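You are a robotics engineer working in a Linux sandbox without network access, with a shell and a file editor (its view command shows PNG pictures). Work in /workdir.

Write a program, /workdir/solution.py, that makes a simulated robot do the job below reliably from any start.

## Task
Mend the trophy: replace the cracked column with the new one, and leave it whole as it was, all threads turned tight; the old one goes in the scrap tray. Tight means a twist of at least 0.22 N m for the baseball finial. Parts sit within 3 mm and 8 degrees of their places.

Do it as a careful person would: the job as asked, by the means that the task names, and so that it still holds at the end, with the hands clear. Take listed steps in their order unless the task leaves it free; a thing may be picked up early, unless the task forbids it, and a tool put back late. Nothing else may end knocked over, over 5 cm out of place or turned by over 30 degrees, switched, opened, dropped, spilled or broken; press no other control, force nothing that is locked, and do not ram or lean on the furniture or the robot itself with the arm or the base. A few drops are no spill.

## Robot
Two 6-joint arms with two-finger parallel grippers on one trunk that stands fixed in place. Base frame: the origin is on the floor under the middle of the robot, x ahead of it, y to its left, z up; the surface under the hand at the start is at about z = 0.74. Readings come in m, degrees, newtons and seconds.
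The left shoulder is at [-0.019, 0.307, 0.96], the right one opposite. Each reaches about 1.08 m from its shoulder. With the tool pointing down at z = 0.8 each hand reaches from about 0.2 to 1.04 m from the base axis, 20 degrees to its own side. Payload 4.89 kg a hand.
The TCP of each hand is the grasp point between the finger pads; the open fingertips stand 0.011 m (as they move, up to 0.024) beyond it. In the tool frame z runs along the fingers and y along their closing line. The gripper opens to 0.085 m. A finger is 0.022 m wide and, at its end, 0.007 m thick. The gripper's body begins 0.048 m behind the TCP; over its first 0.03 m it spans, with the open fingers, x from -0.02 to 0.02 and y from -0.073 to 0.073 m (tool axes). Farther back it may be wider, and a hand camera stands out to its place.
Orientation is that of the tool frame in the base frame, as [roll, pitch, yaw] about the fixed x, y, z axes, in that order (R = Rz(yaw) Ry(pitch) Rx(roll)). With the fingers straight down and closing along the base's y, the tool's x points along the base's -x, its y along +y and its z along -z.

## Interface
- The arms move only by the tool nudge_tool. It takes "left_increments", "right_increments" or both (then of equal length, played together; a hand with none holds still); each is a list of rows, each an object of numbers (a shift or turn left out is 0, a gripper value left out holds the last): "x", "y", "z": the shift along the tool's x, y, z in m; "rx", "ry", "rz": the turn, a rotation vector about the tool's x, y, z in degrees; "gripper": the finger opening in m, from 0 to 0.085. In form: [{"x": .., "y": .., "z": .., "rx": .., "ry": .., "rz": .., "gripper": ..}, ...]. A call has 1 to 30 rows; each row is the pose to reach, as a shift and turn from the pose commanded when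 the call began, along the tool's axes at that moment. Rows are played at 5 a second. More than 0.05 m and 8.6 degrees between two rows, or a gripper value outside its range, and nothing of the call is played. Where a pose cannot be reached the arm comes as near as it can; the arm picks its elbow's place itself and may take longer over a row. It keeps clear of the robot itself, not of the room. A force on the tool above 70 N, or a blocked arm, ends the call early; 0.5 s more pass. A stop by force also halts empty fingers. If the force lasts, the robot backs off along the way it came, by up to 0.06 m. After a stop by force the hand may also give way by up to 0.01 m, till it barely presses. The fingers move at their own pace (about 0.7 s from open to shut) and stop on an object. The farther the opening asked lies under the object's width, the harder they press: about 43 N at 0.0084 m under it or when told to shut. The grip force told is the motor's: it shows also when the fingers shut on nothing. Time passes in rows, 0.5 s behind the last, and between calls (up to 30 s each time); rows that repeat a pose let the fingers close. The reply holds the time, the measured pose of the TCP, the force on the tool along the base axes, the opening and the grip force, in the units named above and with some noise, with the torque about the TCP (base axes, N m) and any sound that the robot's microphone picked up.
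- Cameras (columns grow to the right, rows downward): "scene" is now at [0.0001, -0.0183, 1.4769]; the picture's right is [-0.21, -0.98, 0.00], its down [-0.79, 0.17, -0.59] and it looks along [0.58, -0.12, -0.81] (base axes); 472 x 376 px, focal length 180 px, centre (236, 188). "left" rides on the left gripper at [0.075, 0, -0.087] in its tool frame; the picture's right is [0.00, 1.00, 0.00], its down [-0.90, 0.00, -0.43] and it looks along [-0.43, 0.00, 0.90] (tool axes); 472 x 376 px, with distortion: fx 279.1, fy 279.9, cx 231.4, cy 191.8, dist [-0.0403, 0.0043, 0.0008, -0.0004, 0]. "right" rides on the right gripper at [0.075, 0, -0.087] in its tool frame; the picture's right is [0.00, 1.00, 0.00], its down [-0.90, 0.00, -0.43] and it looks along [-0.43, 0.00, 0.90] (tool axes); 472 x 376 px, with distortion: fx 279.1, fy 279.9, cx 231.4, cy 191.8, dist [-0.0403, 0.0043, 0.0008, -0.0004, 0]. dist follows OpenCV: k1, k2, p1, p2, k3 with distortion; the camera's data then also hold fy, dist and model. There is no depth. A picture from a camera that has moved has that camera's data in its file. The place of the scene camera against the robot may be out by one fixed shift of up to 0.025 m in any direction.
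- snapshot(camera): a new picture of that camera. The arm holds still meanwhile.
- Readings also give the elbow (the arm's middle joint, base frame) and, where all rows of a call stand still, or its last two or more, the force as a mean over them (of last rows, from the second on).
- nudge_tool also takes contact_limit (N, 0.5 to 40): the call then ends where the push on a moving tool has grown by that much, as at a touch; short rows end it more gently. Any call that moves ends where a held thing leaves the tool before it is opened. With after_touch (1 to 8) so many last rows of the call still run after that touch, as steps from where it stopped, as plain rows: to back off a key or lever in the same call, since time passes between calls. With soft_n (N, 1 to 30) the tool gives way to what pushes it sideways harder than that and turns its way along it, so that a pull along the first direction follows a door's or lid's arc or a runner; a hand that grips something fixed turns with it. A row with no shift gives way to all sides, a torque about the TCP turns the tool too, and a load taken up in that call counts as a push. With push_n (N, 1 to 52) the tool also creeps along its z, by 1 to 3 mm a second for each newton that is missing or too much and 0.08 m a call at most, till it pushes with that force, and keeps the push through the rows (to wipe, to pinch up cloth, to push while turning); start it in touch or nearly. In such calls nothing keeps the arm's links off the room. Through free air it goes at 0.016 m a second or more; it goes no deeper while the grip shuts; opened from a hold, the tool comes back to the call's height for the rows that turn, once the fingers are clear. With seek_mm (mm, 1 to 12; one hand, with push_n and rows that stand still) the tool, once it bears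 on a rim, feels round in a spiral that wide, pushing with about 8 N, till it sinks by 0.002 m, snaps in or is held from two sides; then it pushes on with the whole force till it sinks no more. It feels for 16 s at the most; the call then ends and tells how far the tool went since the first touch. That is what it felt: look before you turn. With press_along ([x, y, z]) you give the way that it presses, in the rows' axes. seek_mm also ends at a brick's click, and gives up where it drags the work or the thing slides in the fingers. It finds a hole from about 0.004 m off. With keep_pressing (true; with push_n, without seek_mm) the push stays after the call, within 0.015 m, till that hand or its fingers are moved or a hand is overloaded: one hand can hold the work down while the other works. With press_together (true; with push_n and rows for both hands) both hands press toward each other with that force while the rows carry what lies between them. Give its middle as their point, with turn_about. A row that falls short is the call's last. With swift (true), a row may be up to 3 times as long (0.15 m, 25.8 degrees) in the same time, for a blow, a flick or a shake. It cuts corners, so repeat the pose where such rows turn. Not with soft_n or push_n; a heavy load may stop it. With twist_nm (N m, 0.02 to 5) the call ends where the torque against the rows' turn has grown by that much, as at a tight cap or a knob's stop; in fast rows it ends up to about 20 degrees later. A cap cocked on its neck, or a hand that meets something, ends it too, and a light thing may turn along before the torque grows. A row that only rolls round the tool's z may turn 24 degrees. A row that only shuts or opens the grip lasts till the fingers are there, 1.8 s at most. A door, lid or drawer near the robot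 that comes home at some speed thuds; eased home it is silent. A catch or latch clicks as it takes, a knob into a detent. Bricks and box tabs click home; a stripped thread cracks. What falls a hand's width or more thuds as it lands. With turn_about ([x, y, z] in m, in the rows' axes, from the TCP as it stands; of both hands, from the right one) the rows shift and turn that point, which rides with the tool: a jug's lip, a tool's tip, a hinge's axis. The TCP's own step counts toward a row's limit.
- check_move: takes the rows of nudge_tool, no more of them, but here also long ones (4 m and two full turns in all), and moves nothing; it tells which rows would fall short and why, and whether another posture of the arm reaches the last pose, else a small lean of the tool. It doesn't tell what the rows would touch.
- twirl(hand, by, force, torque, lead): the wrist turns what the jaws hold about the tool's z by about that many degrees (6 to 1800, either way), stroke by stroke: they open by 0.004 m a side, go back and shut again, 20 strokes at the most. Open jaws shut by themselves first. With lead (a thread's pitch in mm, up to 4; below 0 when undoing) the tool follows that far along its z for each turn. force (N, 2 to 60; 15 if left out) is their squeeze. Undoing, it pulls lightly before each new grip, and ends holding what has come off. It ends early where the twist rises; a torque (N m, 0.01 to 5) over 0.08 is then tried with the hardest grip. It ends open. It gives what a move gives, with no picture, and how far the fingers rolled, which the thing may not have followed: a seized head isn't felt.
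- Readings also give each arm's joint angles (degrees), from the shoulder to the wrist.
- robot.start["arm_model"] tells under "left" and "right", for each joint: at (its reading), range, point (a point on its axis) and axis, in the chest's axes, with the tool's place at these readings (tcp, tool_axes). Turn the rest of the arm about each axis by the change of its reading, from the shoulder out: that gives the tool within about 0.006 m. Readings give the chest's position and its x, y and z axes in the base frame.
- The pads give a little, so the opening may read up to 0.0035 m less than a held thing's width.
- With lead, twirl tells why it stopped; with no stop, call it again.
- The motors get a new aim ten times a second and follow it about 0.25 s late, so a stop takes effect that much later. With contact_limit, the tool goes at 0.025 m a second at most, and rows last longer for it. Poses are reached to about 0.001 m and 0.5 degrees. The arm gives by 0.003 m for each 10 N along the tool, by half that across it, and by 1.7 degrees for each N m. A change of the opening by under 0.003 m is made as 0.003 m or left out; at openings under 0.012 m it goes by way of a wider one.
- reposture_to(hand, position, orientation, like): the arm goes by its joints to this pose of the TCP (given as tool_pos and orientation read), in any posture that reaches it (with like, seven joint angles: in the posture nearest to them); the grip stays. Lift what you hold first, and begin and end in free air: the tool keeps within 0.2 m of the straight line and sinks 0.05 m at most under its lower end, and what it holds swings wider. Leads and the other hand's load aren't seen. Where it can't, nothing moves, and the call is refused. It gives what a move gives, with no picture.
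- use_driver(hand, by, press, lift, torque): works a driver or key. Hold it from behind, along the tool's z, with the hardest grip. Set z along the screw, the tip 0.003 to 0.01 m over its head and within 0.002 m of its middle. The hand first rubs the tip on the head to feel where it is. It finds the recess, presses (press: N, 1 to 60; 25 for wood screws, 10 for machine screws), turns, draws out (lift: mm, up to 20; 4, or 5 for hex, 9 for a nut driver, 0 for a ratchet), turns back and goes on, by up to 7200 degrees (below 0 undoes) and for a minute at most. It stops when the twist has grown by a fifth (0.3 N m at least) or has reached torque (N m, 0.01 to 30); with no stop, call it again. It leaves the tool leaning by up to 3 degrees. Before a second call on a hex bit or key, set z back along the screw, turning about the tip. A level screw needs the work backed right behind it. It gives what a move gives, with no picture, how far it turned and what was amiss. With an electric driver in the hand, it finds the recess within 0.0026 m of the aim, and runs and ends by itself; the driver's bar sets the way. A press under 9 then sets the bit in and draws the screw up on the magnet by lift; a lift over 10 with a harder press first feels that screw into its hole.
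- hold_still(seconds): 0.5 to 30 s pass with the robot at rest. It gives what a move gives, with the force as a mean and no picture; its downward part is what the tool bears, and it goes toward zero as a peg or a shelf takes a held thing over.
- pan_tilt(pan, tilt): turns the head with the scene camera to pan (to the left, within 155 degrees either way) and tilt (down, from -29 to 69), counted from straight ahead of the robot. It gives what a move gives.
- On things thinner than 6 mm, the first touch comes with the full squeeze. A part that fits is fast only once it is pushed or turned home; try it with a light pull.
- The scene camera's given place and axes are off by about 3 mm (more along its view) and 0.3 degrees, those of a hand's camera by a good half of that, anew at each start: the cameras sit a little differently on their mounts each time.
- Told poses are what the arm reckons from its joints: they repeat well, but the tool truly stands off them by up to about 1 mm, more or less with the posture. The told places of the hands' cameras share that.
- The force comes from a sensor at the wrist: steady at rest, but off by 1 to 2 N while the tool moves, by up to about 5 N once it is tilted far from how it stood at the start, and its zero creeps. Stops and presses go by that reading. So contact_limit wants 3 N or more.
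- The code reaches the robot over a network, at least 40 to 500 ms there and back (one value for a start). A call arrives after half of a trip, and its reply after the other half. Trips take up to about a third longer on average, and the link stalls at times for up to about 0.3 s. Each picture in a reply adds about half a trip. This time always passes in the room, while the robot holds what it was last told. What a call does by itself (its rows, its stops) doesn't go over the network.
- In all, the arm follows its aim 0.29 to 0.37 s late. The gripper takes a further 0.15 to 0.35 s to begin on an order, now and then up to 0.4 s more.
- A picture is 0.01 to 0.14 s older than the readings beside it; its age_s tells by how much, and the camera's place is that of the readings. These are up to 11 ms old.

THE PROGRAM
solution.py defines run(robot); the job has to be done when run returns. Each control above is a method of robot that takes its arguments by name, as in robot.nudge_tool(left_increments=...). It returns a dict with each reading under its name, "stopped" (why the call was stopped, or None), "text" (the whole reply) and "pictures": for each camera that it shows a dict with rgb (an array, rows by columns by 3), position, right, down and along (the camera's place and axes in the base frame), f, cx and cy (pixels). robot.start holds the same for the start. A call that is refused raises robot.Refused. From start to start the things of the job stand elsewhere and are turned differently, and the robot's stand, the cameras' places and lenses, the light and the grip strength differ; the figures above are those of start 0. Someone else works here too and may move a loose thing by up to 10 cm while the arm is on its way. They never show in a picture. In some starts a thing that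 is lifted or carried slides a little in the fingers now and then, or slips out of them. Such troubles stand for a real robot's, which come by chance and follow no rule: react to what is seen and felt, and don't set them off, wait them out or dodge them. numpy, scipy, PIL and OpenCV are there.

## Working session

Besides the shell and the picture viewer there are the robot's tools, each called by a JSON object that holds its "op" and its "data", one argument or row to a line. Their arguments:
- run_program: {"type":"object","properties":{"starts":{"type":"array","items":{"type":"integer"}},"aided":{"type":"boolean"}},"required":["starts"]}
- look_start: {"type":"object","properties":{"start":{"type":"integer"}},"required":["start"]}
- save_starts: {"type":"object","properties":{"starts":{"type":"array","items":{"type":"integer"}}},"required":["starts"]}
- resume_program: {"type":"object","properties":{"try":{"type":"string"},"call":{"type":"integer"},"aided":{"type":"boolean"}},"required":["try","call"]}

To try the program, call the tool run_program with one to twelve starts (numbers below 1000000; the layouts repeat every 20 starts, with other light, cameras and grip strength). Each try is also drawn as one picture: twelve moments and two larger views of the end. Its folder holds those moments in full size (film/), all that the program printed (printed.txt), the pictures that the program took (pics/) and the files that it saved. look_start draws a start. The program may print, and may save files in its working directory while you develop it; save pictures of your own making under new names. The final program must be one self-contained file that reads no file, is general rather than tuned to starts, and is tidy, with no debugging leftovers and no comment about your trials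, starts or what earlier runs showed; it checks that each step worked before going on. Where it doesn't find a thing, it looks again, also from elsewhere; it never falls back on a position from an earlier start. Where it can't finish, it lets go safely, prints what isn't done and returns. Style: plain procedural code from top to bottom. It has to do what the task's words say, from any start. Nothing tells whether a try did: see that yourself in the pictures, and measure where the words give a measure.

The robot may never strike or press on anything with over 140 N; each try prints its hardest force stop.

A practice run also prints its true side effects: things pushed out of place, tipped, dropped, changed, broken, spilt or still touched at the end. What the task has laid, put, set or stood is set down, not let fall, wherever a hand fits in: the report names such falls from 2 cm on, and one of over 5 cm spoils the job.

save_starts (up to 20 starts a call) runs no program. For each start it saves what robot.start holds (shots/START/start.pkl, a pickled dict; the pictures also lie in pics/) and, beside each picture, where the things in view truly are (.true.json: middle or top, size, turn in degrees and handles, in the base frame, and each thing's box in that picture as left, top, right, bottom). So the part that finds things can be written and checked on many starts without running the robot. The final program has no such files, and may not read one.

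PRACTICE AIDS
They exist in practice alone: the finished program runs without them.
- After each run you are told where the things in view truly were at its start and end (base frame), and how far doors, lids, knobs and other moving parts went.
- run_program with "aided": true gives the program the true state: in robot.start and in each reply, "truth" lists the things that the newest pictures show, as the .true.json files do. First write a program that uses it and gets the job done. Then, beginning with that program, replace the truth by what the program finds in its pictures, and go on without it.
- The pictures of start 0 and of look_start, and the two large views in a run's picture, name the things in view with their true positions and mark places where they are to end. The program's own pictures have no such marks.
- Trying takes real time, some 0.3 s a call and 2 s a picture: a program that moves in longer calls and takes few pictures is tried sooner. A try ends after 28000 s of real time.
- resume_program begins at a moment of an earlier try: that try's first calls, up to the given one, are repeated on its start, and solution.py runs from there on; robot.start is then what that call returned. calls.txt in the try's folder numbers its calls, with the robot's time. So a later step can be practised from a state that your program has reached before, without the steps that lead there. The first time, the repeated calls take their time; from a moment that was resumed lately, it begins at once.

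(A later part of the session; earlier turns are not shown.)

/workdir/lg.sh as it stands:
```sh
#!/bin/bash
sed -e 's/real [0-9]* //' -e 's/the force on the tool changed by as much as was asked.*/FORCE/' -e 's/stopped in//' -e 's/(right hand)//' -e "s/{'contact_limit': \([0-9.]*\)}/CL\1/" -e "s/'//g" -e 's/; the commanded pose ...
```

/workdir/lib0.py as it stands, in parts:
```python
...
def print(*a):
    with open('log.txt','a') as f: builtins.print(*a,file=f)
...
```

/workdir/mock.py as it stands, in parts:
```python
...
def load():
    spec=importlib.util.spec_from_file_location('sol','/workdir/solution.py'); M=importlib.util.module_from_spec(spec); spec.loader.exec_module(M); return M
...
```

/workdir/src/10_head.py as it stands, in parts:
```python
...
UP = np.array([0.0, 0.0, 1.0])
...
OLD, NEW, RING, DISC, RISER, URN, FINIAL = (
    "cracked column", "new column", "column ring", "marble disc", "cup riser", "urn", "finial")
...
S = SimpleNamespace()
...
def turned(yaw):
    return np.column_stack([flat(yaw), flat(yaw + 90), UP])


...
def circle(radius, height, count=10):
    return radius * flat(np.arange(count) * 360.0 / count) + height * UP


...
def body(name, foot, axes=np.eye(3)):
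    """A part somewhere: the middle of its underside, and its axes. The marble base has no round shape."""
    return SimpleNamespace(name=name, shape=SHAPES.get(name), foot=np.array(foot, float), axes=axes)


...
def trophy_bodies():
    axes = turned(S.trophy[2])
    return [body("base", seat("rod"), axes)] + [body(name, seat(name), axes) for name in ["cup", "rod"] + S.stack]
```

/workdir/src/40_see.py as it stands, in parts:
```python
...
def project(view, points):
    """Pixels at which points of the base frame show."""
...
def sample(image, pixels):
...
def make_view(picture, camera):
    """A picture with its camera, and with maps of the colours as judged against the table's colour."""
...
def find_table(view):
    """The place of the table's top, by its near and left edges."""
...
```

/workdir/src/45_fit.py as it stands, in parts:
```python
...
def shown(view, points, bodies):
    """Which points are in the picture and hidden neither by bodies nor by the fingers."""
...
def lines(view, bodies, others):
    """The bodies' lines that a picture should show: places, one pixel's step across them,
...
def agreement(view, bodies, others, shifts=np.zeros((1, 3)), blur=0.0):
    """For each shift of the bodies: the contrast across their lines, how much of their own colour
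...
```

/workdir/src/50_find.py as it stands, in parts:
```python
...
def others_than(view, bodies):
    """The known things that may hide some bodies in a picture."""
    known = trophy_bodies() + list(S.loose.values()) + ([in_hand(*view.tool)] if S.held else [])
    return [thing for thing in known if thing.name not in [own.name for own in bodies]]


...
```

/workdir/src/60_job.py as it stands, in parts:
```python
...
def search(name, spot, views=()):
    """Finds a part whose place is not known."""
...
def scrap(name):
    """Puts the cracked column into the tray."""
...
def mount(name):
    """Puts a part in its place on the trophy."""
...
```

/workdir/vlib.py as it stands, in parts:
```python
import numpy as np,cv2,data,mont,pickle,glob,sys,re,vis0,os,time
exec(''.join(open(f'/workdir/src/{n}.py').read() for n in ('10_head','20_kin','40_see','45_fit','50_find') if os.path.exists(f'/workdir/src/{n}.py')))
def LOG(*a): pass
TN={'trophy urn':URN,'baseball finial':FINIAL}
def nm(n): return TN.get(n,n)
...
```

View /workdir/my/plans20.png

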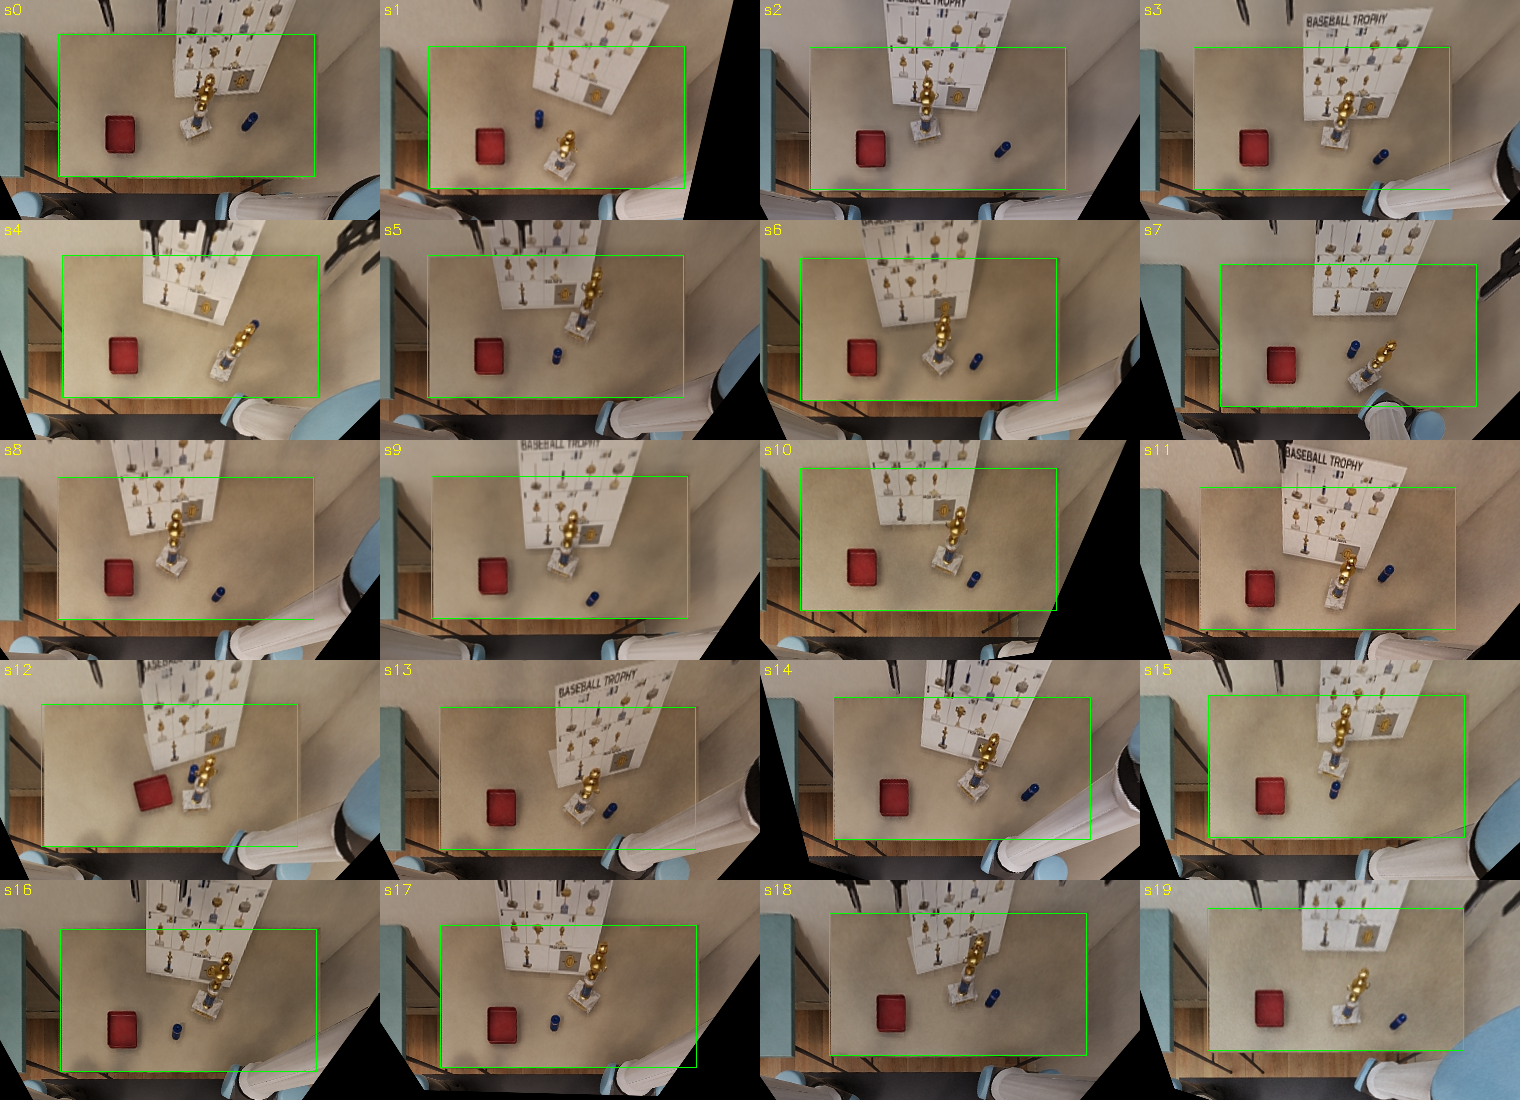

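```bash
cd /workdir; cat > v2.py <<'E'
"""loader for runs made by the full program (state pickled with each picture)"""
import numpy as np,cv2,pickle,glob,sys,re,os,time,copy
exec(''.join(open(f'/workdir/src/{n}.py').read() for n in ('10_head','20_kin','30_move','40_see','45_fit','50_find','55_grip')))
LOGS=[]
def LOG(*a): LOGS.append(a)
TN={'trophy urn':URN,'baseball finial':FINIAL}
_tab={}
def get(f):
    pic,T,st=pickle.load(open(f,'rb'))
    vars(S).clear(); vars(S).update(st); S.blocked=st.get('blocked',[])
    d=os.path.dirname(f); cam='right' if '_right_' in f else 'scene'
    if 'table' not in st:
        if d not in _tab:
            p,_,s2=pickle.load(open(sorted(glob.glob(d+'/*_scene_*.pkl'))[0],'rb')); _tab[d]=find_table(make_view(p,'scene'))
        S.table=_tab[d]
    v=make_view(pic,cam); v.rgb=pic['rgb']; v.f=f; v.T={TN.get(t['name'],t['name']):t for t in T or []}
    return v
def draw(v,bodies,others=(),col=(0,255,0),text=None,pad=8):
    p,a,o=lines(v,bodies,others)
    if len(p)==0: return np.zeros((460,460,3),np.uint8)
    px=project(v,p); lo,hi=px.min(0),px.max(0); c=(lo+hi)/2; h=(hi-lo).max()/2+pad
    k=460/(2*h); M=np.array([[-k,0,230+k*c[0]],[0,-k,230+k*c[1]]])
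    im=cv2.warpAffine(np.ascontiguousarray(v.rgb[...,::-1]).astype(np.uint8),M,(460,460),flags=cv2.INTER_CUBIC)
    for q,oo in zip(px@M[:,:2].T+M[:,2],o): cv2.circle(im,(int(round(q[0])),int(round(q[1]))),1,col if oo>=0 else (255,255,0),-1)
    cv2.putText(im,v.f.split('/')[-2][4:]+'/'+v.f.split('/')[-1][:14]+' '+(text or ''),(3,12),0,0.45,(255,255,255),1)
    return im
def sheet(ims,out,cols=4,scale=1.0):
    ims=[cv2.resize(i,None,fx=scale,fy=scale,interpolation=cv2.INTER_AREA) for i in ims]
    while len(ims)%cols: ims.append(np.zeros_like(ims[0]))
    cv2.imwrite(out,np.vstack([np.hstack(ims[k:k+cols]) for k in range(0,len(ims),cols)]))
E
cat > t16.py <<'E'
from v2 import *
import collections
R=collections.defaultdict(list)
fs=[f for f in sorted(glob.glob('runs/011*/*.pkl')) if 'check_trophy' in f or 'take_off_right' in f or 'unscrew_right' in f or 'regroup.look_at' in f]
for f in fs[::2]:
    v=get(f)
    if 'trophy base' not in v.T: continue
    b=v.T['trophy base']; key=re.search(r'\d+_(.*)_right',f.split('/')[-1]).group(1)
    if np.linalg.norm(S.trophy[:2]-b['centre'][:2])>0.006: continue
    base,*rest=trophy_bodies(); others=others_than(v,[base])
    offs=np.arange(-24,25,2.0)
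    sc=np.array([agreement(v,[body('base',base.foot,turned(b['yaw']+o))],others)[:,0] for o in offs])
    n=len(lines(v,[body('base',base.foot,turned(b['yaw']))],others)[0])
    s1=sc@[1,1,-1]; 
    R[key].append((offs[s1.argmax()],s1.max(),n,offs[sc[:,0].argmax()]))
for k,x in R.items():
    x=np.array(x); print(k,len(x),'bad',(abs(x[:,0])>3).sum(),(abs(x[:,3])>3).sum(),'few',(x[:,2]<40).sum(),'score',np.percentile(x[:,1],[0,10,50]).round(2),[tuple(r.round(2).tolist()) for r in x if abs(r[0])>3 and r[2]>=40][:8])
E
time python3 t16.py
```

```text
lower_over_finial.check_trophy 12 bad 0 1 few 0 score [1.4  1.41 1.53] []
take_off.check_trophy 70 bad 31 30 few 29 score [0.  0.  0.8] [(-4.0, 0.73, 73.0, 0.0), (4.0, 0.56, 55.0, 0.0), (6.0, 0.52, 63.0, 0.0)]
regroup.look_at 18 bad 0 0 few 0 score [1.18 1.38 1.48] []
clear_away.take_off 23 bad 17 17 few 17 score [0. 0. 0.] []
scrap.take_off 7 bad 7 7 few 7 score [0. 0. 0.] []
clear_away.unscrew 6 bad 0 0 few 0 score [1.36 1.4  1.51] []
bring_over_rod.check_trophy 24 bad 9 9 few 10 score [0.   0.   1.38] []
mount.check_trophy 37 bad 25 26 few 25 score [0. 0. 0.] []
real	0m8.110s
user	0m8.195s
sys	0m0.100s
```

```bash
cd /workdir; grep -h "^      |" runs/011*/log.txt | sed -e 's/[0-9.]\+/N/g' | sort | uniq -c | sort -rn | cut -c1-220 | head -30; grep -c "out of reach" runs/011*/log.txt | grep -v ":0"; for k in 20 22 23 27 29; do grep -B3 "TROUBLE.*slipped" runs/011_start$k/log.txt | grep -E "play|TROUBLE" | ./lg.sh 200 | sed -e 's/{[^}]*}//' -e 's/T \[[^]]*\]//'; done
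```

```text
    816       | stops so far: N
    322       | hardest press of base, trunk or arm so far: N N
    142       | stopped in row N (right hand): the force on the tool changed by as much as was asked; the commanded pose now lies on the row's line, as far along as the tool got
    116       | stops so far: N, the hardest at N N
     64       | right hand out of reach, approached as far as the arm can: row N (row N: the arm would meet the robot's body; short by N m and N degrees)
     10       | stopped in row N (right hand): the torque grew by the amount asked; the commanded pose is now the measured one
      8       | stopped in row N (right hand): the held thing left the tool; the commanded pose is now the measured one
      5       | stopped in row N (right hand): the force on the tool passed its limit at N N (the readings are from after the stop); the commanded pose is now the measured one
      3       | the right forearm leant on something, up to N N
      3       | stopped in row N (right hand): the arm was blocked (forearm on something outside); the commanded pose is now the measured one
      3       | heard: thud
      1       | the right wrist leant on something, up to N N
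      1       | stopped in row N (right hand): the arm was blocked (hand on something outside); the commanded pose is now the measured one
runs/011_start32/log.txt:64
TROUBLE the urn slipped out of the fingers
  play 412.7 feel.shift_by 30  CL12 | [0.497, -0.1746, 0.9204] [-47.0, 35.2, 0.0] F [0.5, 0.2, -0.5]  w 0.0372 j7 73.6 err [-0.3, 0.6, 0.0] ST
TROUBLE the column ring slipped out of the fingers
TROUBLE the new column slipped out of the fingers
  play 512.7 fetch.shift_by 5   | [0.3436, 0.0651, 0.8076] [30.4, 35.2, 0.0] F [-1.3, 1.8, 0.8]  w 0.0201 j7 17.1 err [-0.2, 0.1, 0.0] STOP  row 5 : the h
TROUBLE the cup riser slipped out of the fingers
  play 369.1 bring_over_rod.travel 29   | [0.384, -0.2488, 0.8801] [-46.2, 35.1, -0.2] F [0.7, 0.4, -0.3] T [-0.04, 0.04, -0.
TROUBLE the new column slipped out of the fingers
  play 460.1 fetch.shift_by 5   | [0.5859, 0.0174, 0.8007] [-70.2, 35.0, -0.0] F [0.3, -1.7, -0.4]  w 0.0352 j7 113.6 err [0.1, 0.3, 0.0] STOP  row 5 : the he
TROUBLE the column ring slipped out of the fingers
  play 291.0 feel.shift_by 26  CL12 | [0.5092, -0.1077, 1.0029] [29.7, 35.1, -0.3] F [-1.7, 1.6, -1.6]  w 0.0296 j7 -10.2 err [-0.3, -0.1, 0.
TROUBLE the cup riser slipped out of the fingers
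  play 313.4 feel.shift_by 26  CL12 | [0.5092, -0.1065, 0.9085] [19.4, 35.0, 0.1] F [-2.8, 0.1, 2.3]  w 0.0292 j7 1.5 err [-0.2, 0.2, 0.0] STO
TROUBLE the cup riser slipped out of the fingers
  play 345.0 feel.shift_by 26  CL12 | [0.5091, -0.1064, 0.9927] [19.9, 34.9, 0.0] F [-1.8, 1.2, -1.0]  w 0.0275 j7 0.9 err [0.1, -0.0, 0.0] STO
TROUBLE the cup riser slipped out of the fingers
TROUBLE the marble disc slipped out of the fingers
```

```bash
cd /workdir; python3 - <<'E'
from v2 import *
ims=[]
for k in (20,21,22,23,24,25):
  for pat in ('*scrap.take_off_right_cracked*','*mount.fetch_right_new*'):
    fs=sorted(glob.glob(f'runs/011_start{k}/{pat}.pkl'))
    if fs:
        v=get(fs[0]); ims.append(np.ascontiguousarray(v.rgb[60:376,90:380,::-1]))
sheet(ims,'my/cols.png',4,1.2)
E
```

```text
(no output)
```

View /workdir/my/cols.png

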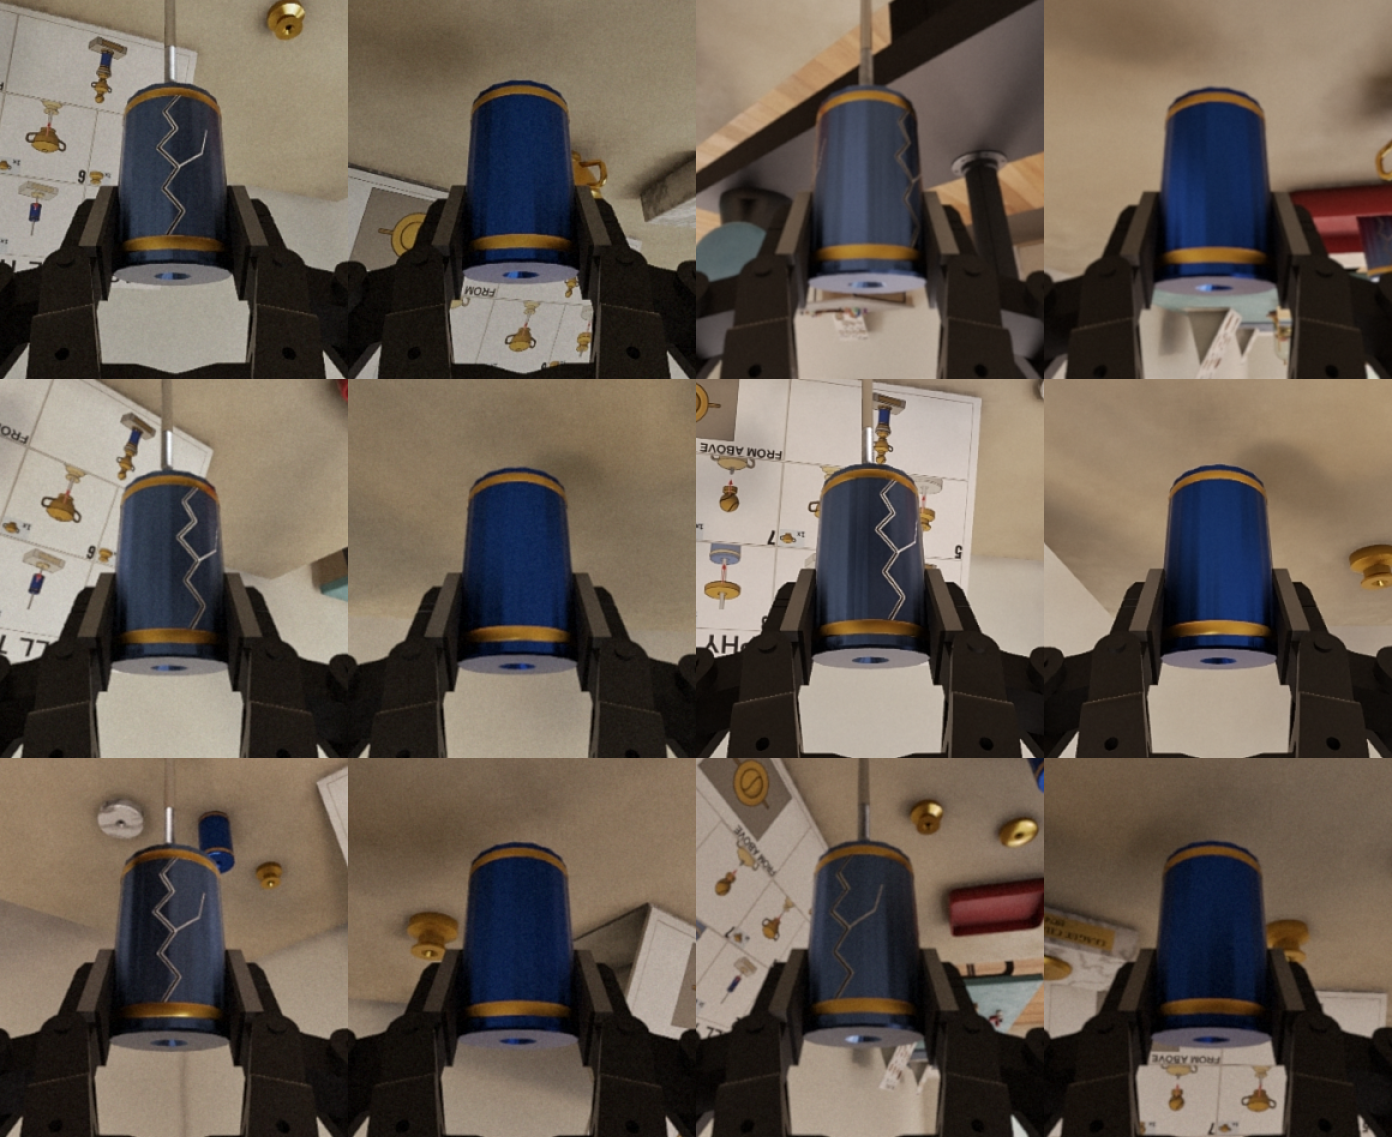

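```bash
cd /workdir; cat > t17.py <<'E'
from v2 import *
import collections
R=collections.defaultdict(list)
for f in sorted(glob.glob('runs/011*/*_right_*.pkl')):
    if not re.search('inspect|set_down|check_loose|fetch|take_off_right',f): continue
    v=get(f)
    for n in (OLD,NEW):
        t=v.T.get(n)
        if not t or t['tilt']>3 or 'box' not in t: continue
        b=body(n,np.array(t['centre'])-0.035*UP)
        if np.linalg.norm(b.foot-v.position)>0.33: continue
        pts=b.foot+np.vstack([circle(0.0212,h,24) for h in np.linspace(0.012,0.058,8)])
        pts=pts[shown(v,pts,[b]+others_than(v,[b]))]
        if len(pts)<30: continue
        c=np.log(sample(v.rgb.astype(np.float32),project(v,pts))+8)
        warm=c[:,0]-c[:,2]-S.table_tone['right'][0]
        R[n,f.split('/')[1]].append(np.median(warm))
for k in sorted(R): print(k,len(R[k]),np.percentile(R[k],[0,10,50,90,100]).round(2))
E
python3 t17.py
```

```text
(no output)
```

```bash
cd /workdir; sed -i "s/ or 'box' not in t//" t17.py; python3 t17.py
```

```text
('cracked column', '011_start20') 9 [-0.55 -0.52 -0.27 -0.04  0.46]
('cracked column', '011_start21') 13 [-0.59 -0.46 -0.34 -0.22  0.39]
('cracked column', '011_start22') 7 [-0.42 -0.37 -0.25 -0.01  0.32]
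('cracked column', '011_start23') 9 [-0.54 -0.53 -0.2   0.4   0.48]
('cracked column', '011_start24') 8 [-0.55 -0.39 -0.23 -0.03  0.35]
('cracked column', '011_start25') 8 [-0.47 -0.42 -0.19  0.01  0.22]
('cracked column', '011_start26') 8 [-0.5  -0.4  -0.16  0.29  0.55]
('cracked column', '011_start27') 13 [-0.52 -0.46 -0.18  0.41  0.6 ]
('cracked column', '011_start28') 8 [-0.42 -0.37 -0.21  0.29  0.32]
('cracked column', '011_start29') 6 [-0.47 -0.47 -0.24  0.02  0.26]
('cracked column', '011_start30') 12 [-0.61 -0.55 -0.28 -0.15  0.43]
('cracked column', '011_start32') 60 [-0.51 -0.31 -0.29 -0.27  0.35]
('new column', '011_start20') 16 [-1.03 -0.82 -0.43 -0.01  0.03]
('new column', '011_start21') 14 [-1.46 -1.39 -0.94 -0.76 -0.71]
('new column', '011_start22') 7 [-1.44 -1.32 -1.06 -0.75 -0.59]
('new column', '011_start23') 5 [-0.97 -0.96 -0.89 -0.61 -0.57]
('new column', '011_start24') 8 [-1.34 -1.26 -1.1  -0.62 -0.48]
('new column', '011_start25') 7 [-1.23 -1.2  -1.06 -0.76 -0.73]
('new column', '011_start26') 5 [-1.17 -1.15 -0.97 -0.61 -0.6 ]
('new column', '011_start27') 9 [-1.15 -1.14 -0.9  -0.5  -0.1 ]
('new column', '011_start28') 10 [-1.46 -1.35 -1.08 -0.86 -0.5 ]
('new column', '011_start29') 9 [-1.33 -1.29 -1.03 -0.62 -0.5 ]
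('new column', '011_start30') 7 [-1.5  -1.44 -1.11 -0.73 -0.7 ]
('new column', '011_start32') 8 [-1.5  -1.22 -1.   -0.68 -0.66]
```

```bash
cd /workdir; cat > t17.py <<'E'
from v2 import *
import collections
R=collections.defaultdict(list); ims=[]
for f in sorted(glob.glob('runs/011*/*.pkl')):
    if 'start32' in f and int(f.split('/')[-1][:3])>90: continue
    v=get(f); cam='right' if v.tool else 'scene'
    for n in (OLD,NEW):
        t=v.T.get(n)
        if not t or t['tilt']>3: continue
        b=body(n,np.array(t['centre'])-0.035*UP)
        d=np.linalg.norm(b.foot-v.position)
        if cam=='scene': continue
        pts=b.foot+np.vstack([circle(0.0212,h,24) for h in np.linspace(0.012,0.058,8)])
        pts=pts[shown(v,pts,[b]+others_than(v,[b]))]
        if len(pts)<30: continue
        c=np.log(sample(v.rgb.astype(np.float32),project(v,pts))+8)
        tone=np.stack([c[:,0]-c[:,2],c[:,0]-c[:,1],c.mean(1)],-1)-S.table_tone['right']
        where='tray' if abs(b.foot[2]-0.744)<0.0015 else 'rod' if np.linalg.norm(b.foot[:2]-S.trophy[:2])<0.005 else 'table' if b.foot[2]<0.742 else 'air'
        R[n,where,d>0.3].append(np.median(tone,0))
        if n==OLD and where=='tray' and len(ims)<12 and np.random.rand()<0.2: ims.append(draw(v,[b],col=(0,0,0),pad=15))
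for k in sorted(R): print(k,len(R[k]),np.percentile(R[k],[2,10,50,90,98],axis=0).T.round(2).tolist())
sheet(ims,'my/cols.png',6,0.55)
E
python3 t17.py
```

```text
('cracked column', 'air', np.False_) 15 [[-0.45, -0.39, -0.34, -0.21, -0.17], [-0.13, -0.11, -0.05, 0.01, 0.01], [-1.05, -1.02, -0.92, -0.62, -0.55]]
('cracked column', 'air', np.True_) 14 [[-0.47, -0.4, -0.31, -0.24, -0.2], [-0.13, -0.11, -0.07, -0.06, -0.04], [-0.91, -0.76, -0.62, -0.45, -0.36]]
('cracked column', 'rod', np.False_) 155 [[-0.55, -0.47, -0.25, -0.15, -0.03], [-0.18, -0.14, -0.07, -0.02, 0.03], [-0.84, -0.73, -0.49, -0.18, -0.03]]
('cracked column', 'rod', np.True_) 110 [[-0.57, -0.48, -0.06, 0.15, 0.25], [-0.18, -0.16, 0.01, 0.09, 0.11], [-0.92, -0.75, -0.6, -0.18, 0.09]]
('cracked column', 'table', np.False_) 3 [[-0.37, -0.36, -0.34, -0.34, -0.34], [-0.11, -0.11, -0.1, -0.09, -0.09], [-0.64, -0.64, -0.62, -0.53, -0.51]]
('cracked column', 'table', np.True_) 2 [[-0.15, -0.15, -0.15, -0.15, -0.15], [-0.02, -0.02, -0.02, -0.02, -0.02], [-0.53, -0.51, -0.41, -0.31, -0.29]]
('cracked column', 'tray', np.False_) 22 [[-0.21, 0.19, 0.34, 0.47, 0.58], [0.08, 0.48, 0.76, 0.85, 0.92], [-1.66, -1.61, -1.42, -1.13, -0.95]]
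('cracked column', 'tray', np.True_) 118 [[-0.31, -0.28, 0.4, 0.53, 0.58], [-0.05, -0.02, 0.74, 0.86, 0.93], [-1.67, -1.59, -1.26, -0.81, -0.65]]
('new column', 'air', np.False_) 22 [[-1.27, -1.24, -1.11, -0.93, -0.84], [-0.5, -0.48, -0.4, -0.3, -0.27], [-1.41, -1.34, -1.2, -0.98, -0.96]]
('new column', 'rod', np.False_) 55 [[-1.43, -1.12, -0.29, -0.21, -0.17], [-0.56, -0.38, -0.06, -0.03, -0.02], [-1.39, -1.22, -0.53, -0.19, -0.02]]
('new column', 'rod', np.True_) 128 [[-1.48, -1.33, -0.51, 0.05, 0.16], [-0.63, -0.53, -0.09, 0.06, 0.12], [-1.21, -1.11, -0.72, -0.36, -0.25]]
('new column', 'table', np.False_) 79 [[-1.34, -1.16, -0.89, -0.41, -0.01], [-0.56, -0.45, -0.27, -0.09, 0.04], [-1.39, -1.29, -1.15, -0.84, -0.54]]
('new column', 'table', np.True_) 153 [[-1.44, -1.19, -0.56, -0.14, -0.04], [-0.61, -0.43, -0.11, 0.01, 0.02], [-1.34, -1.24, -1.03, -0.59, -0.39]]
```

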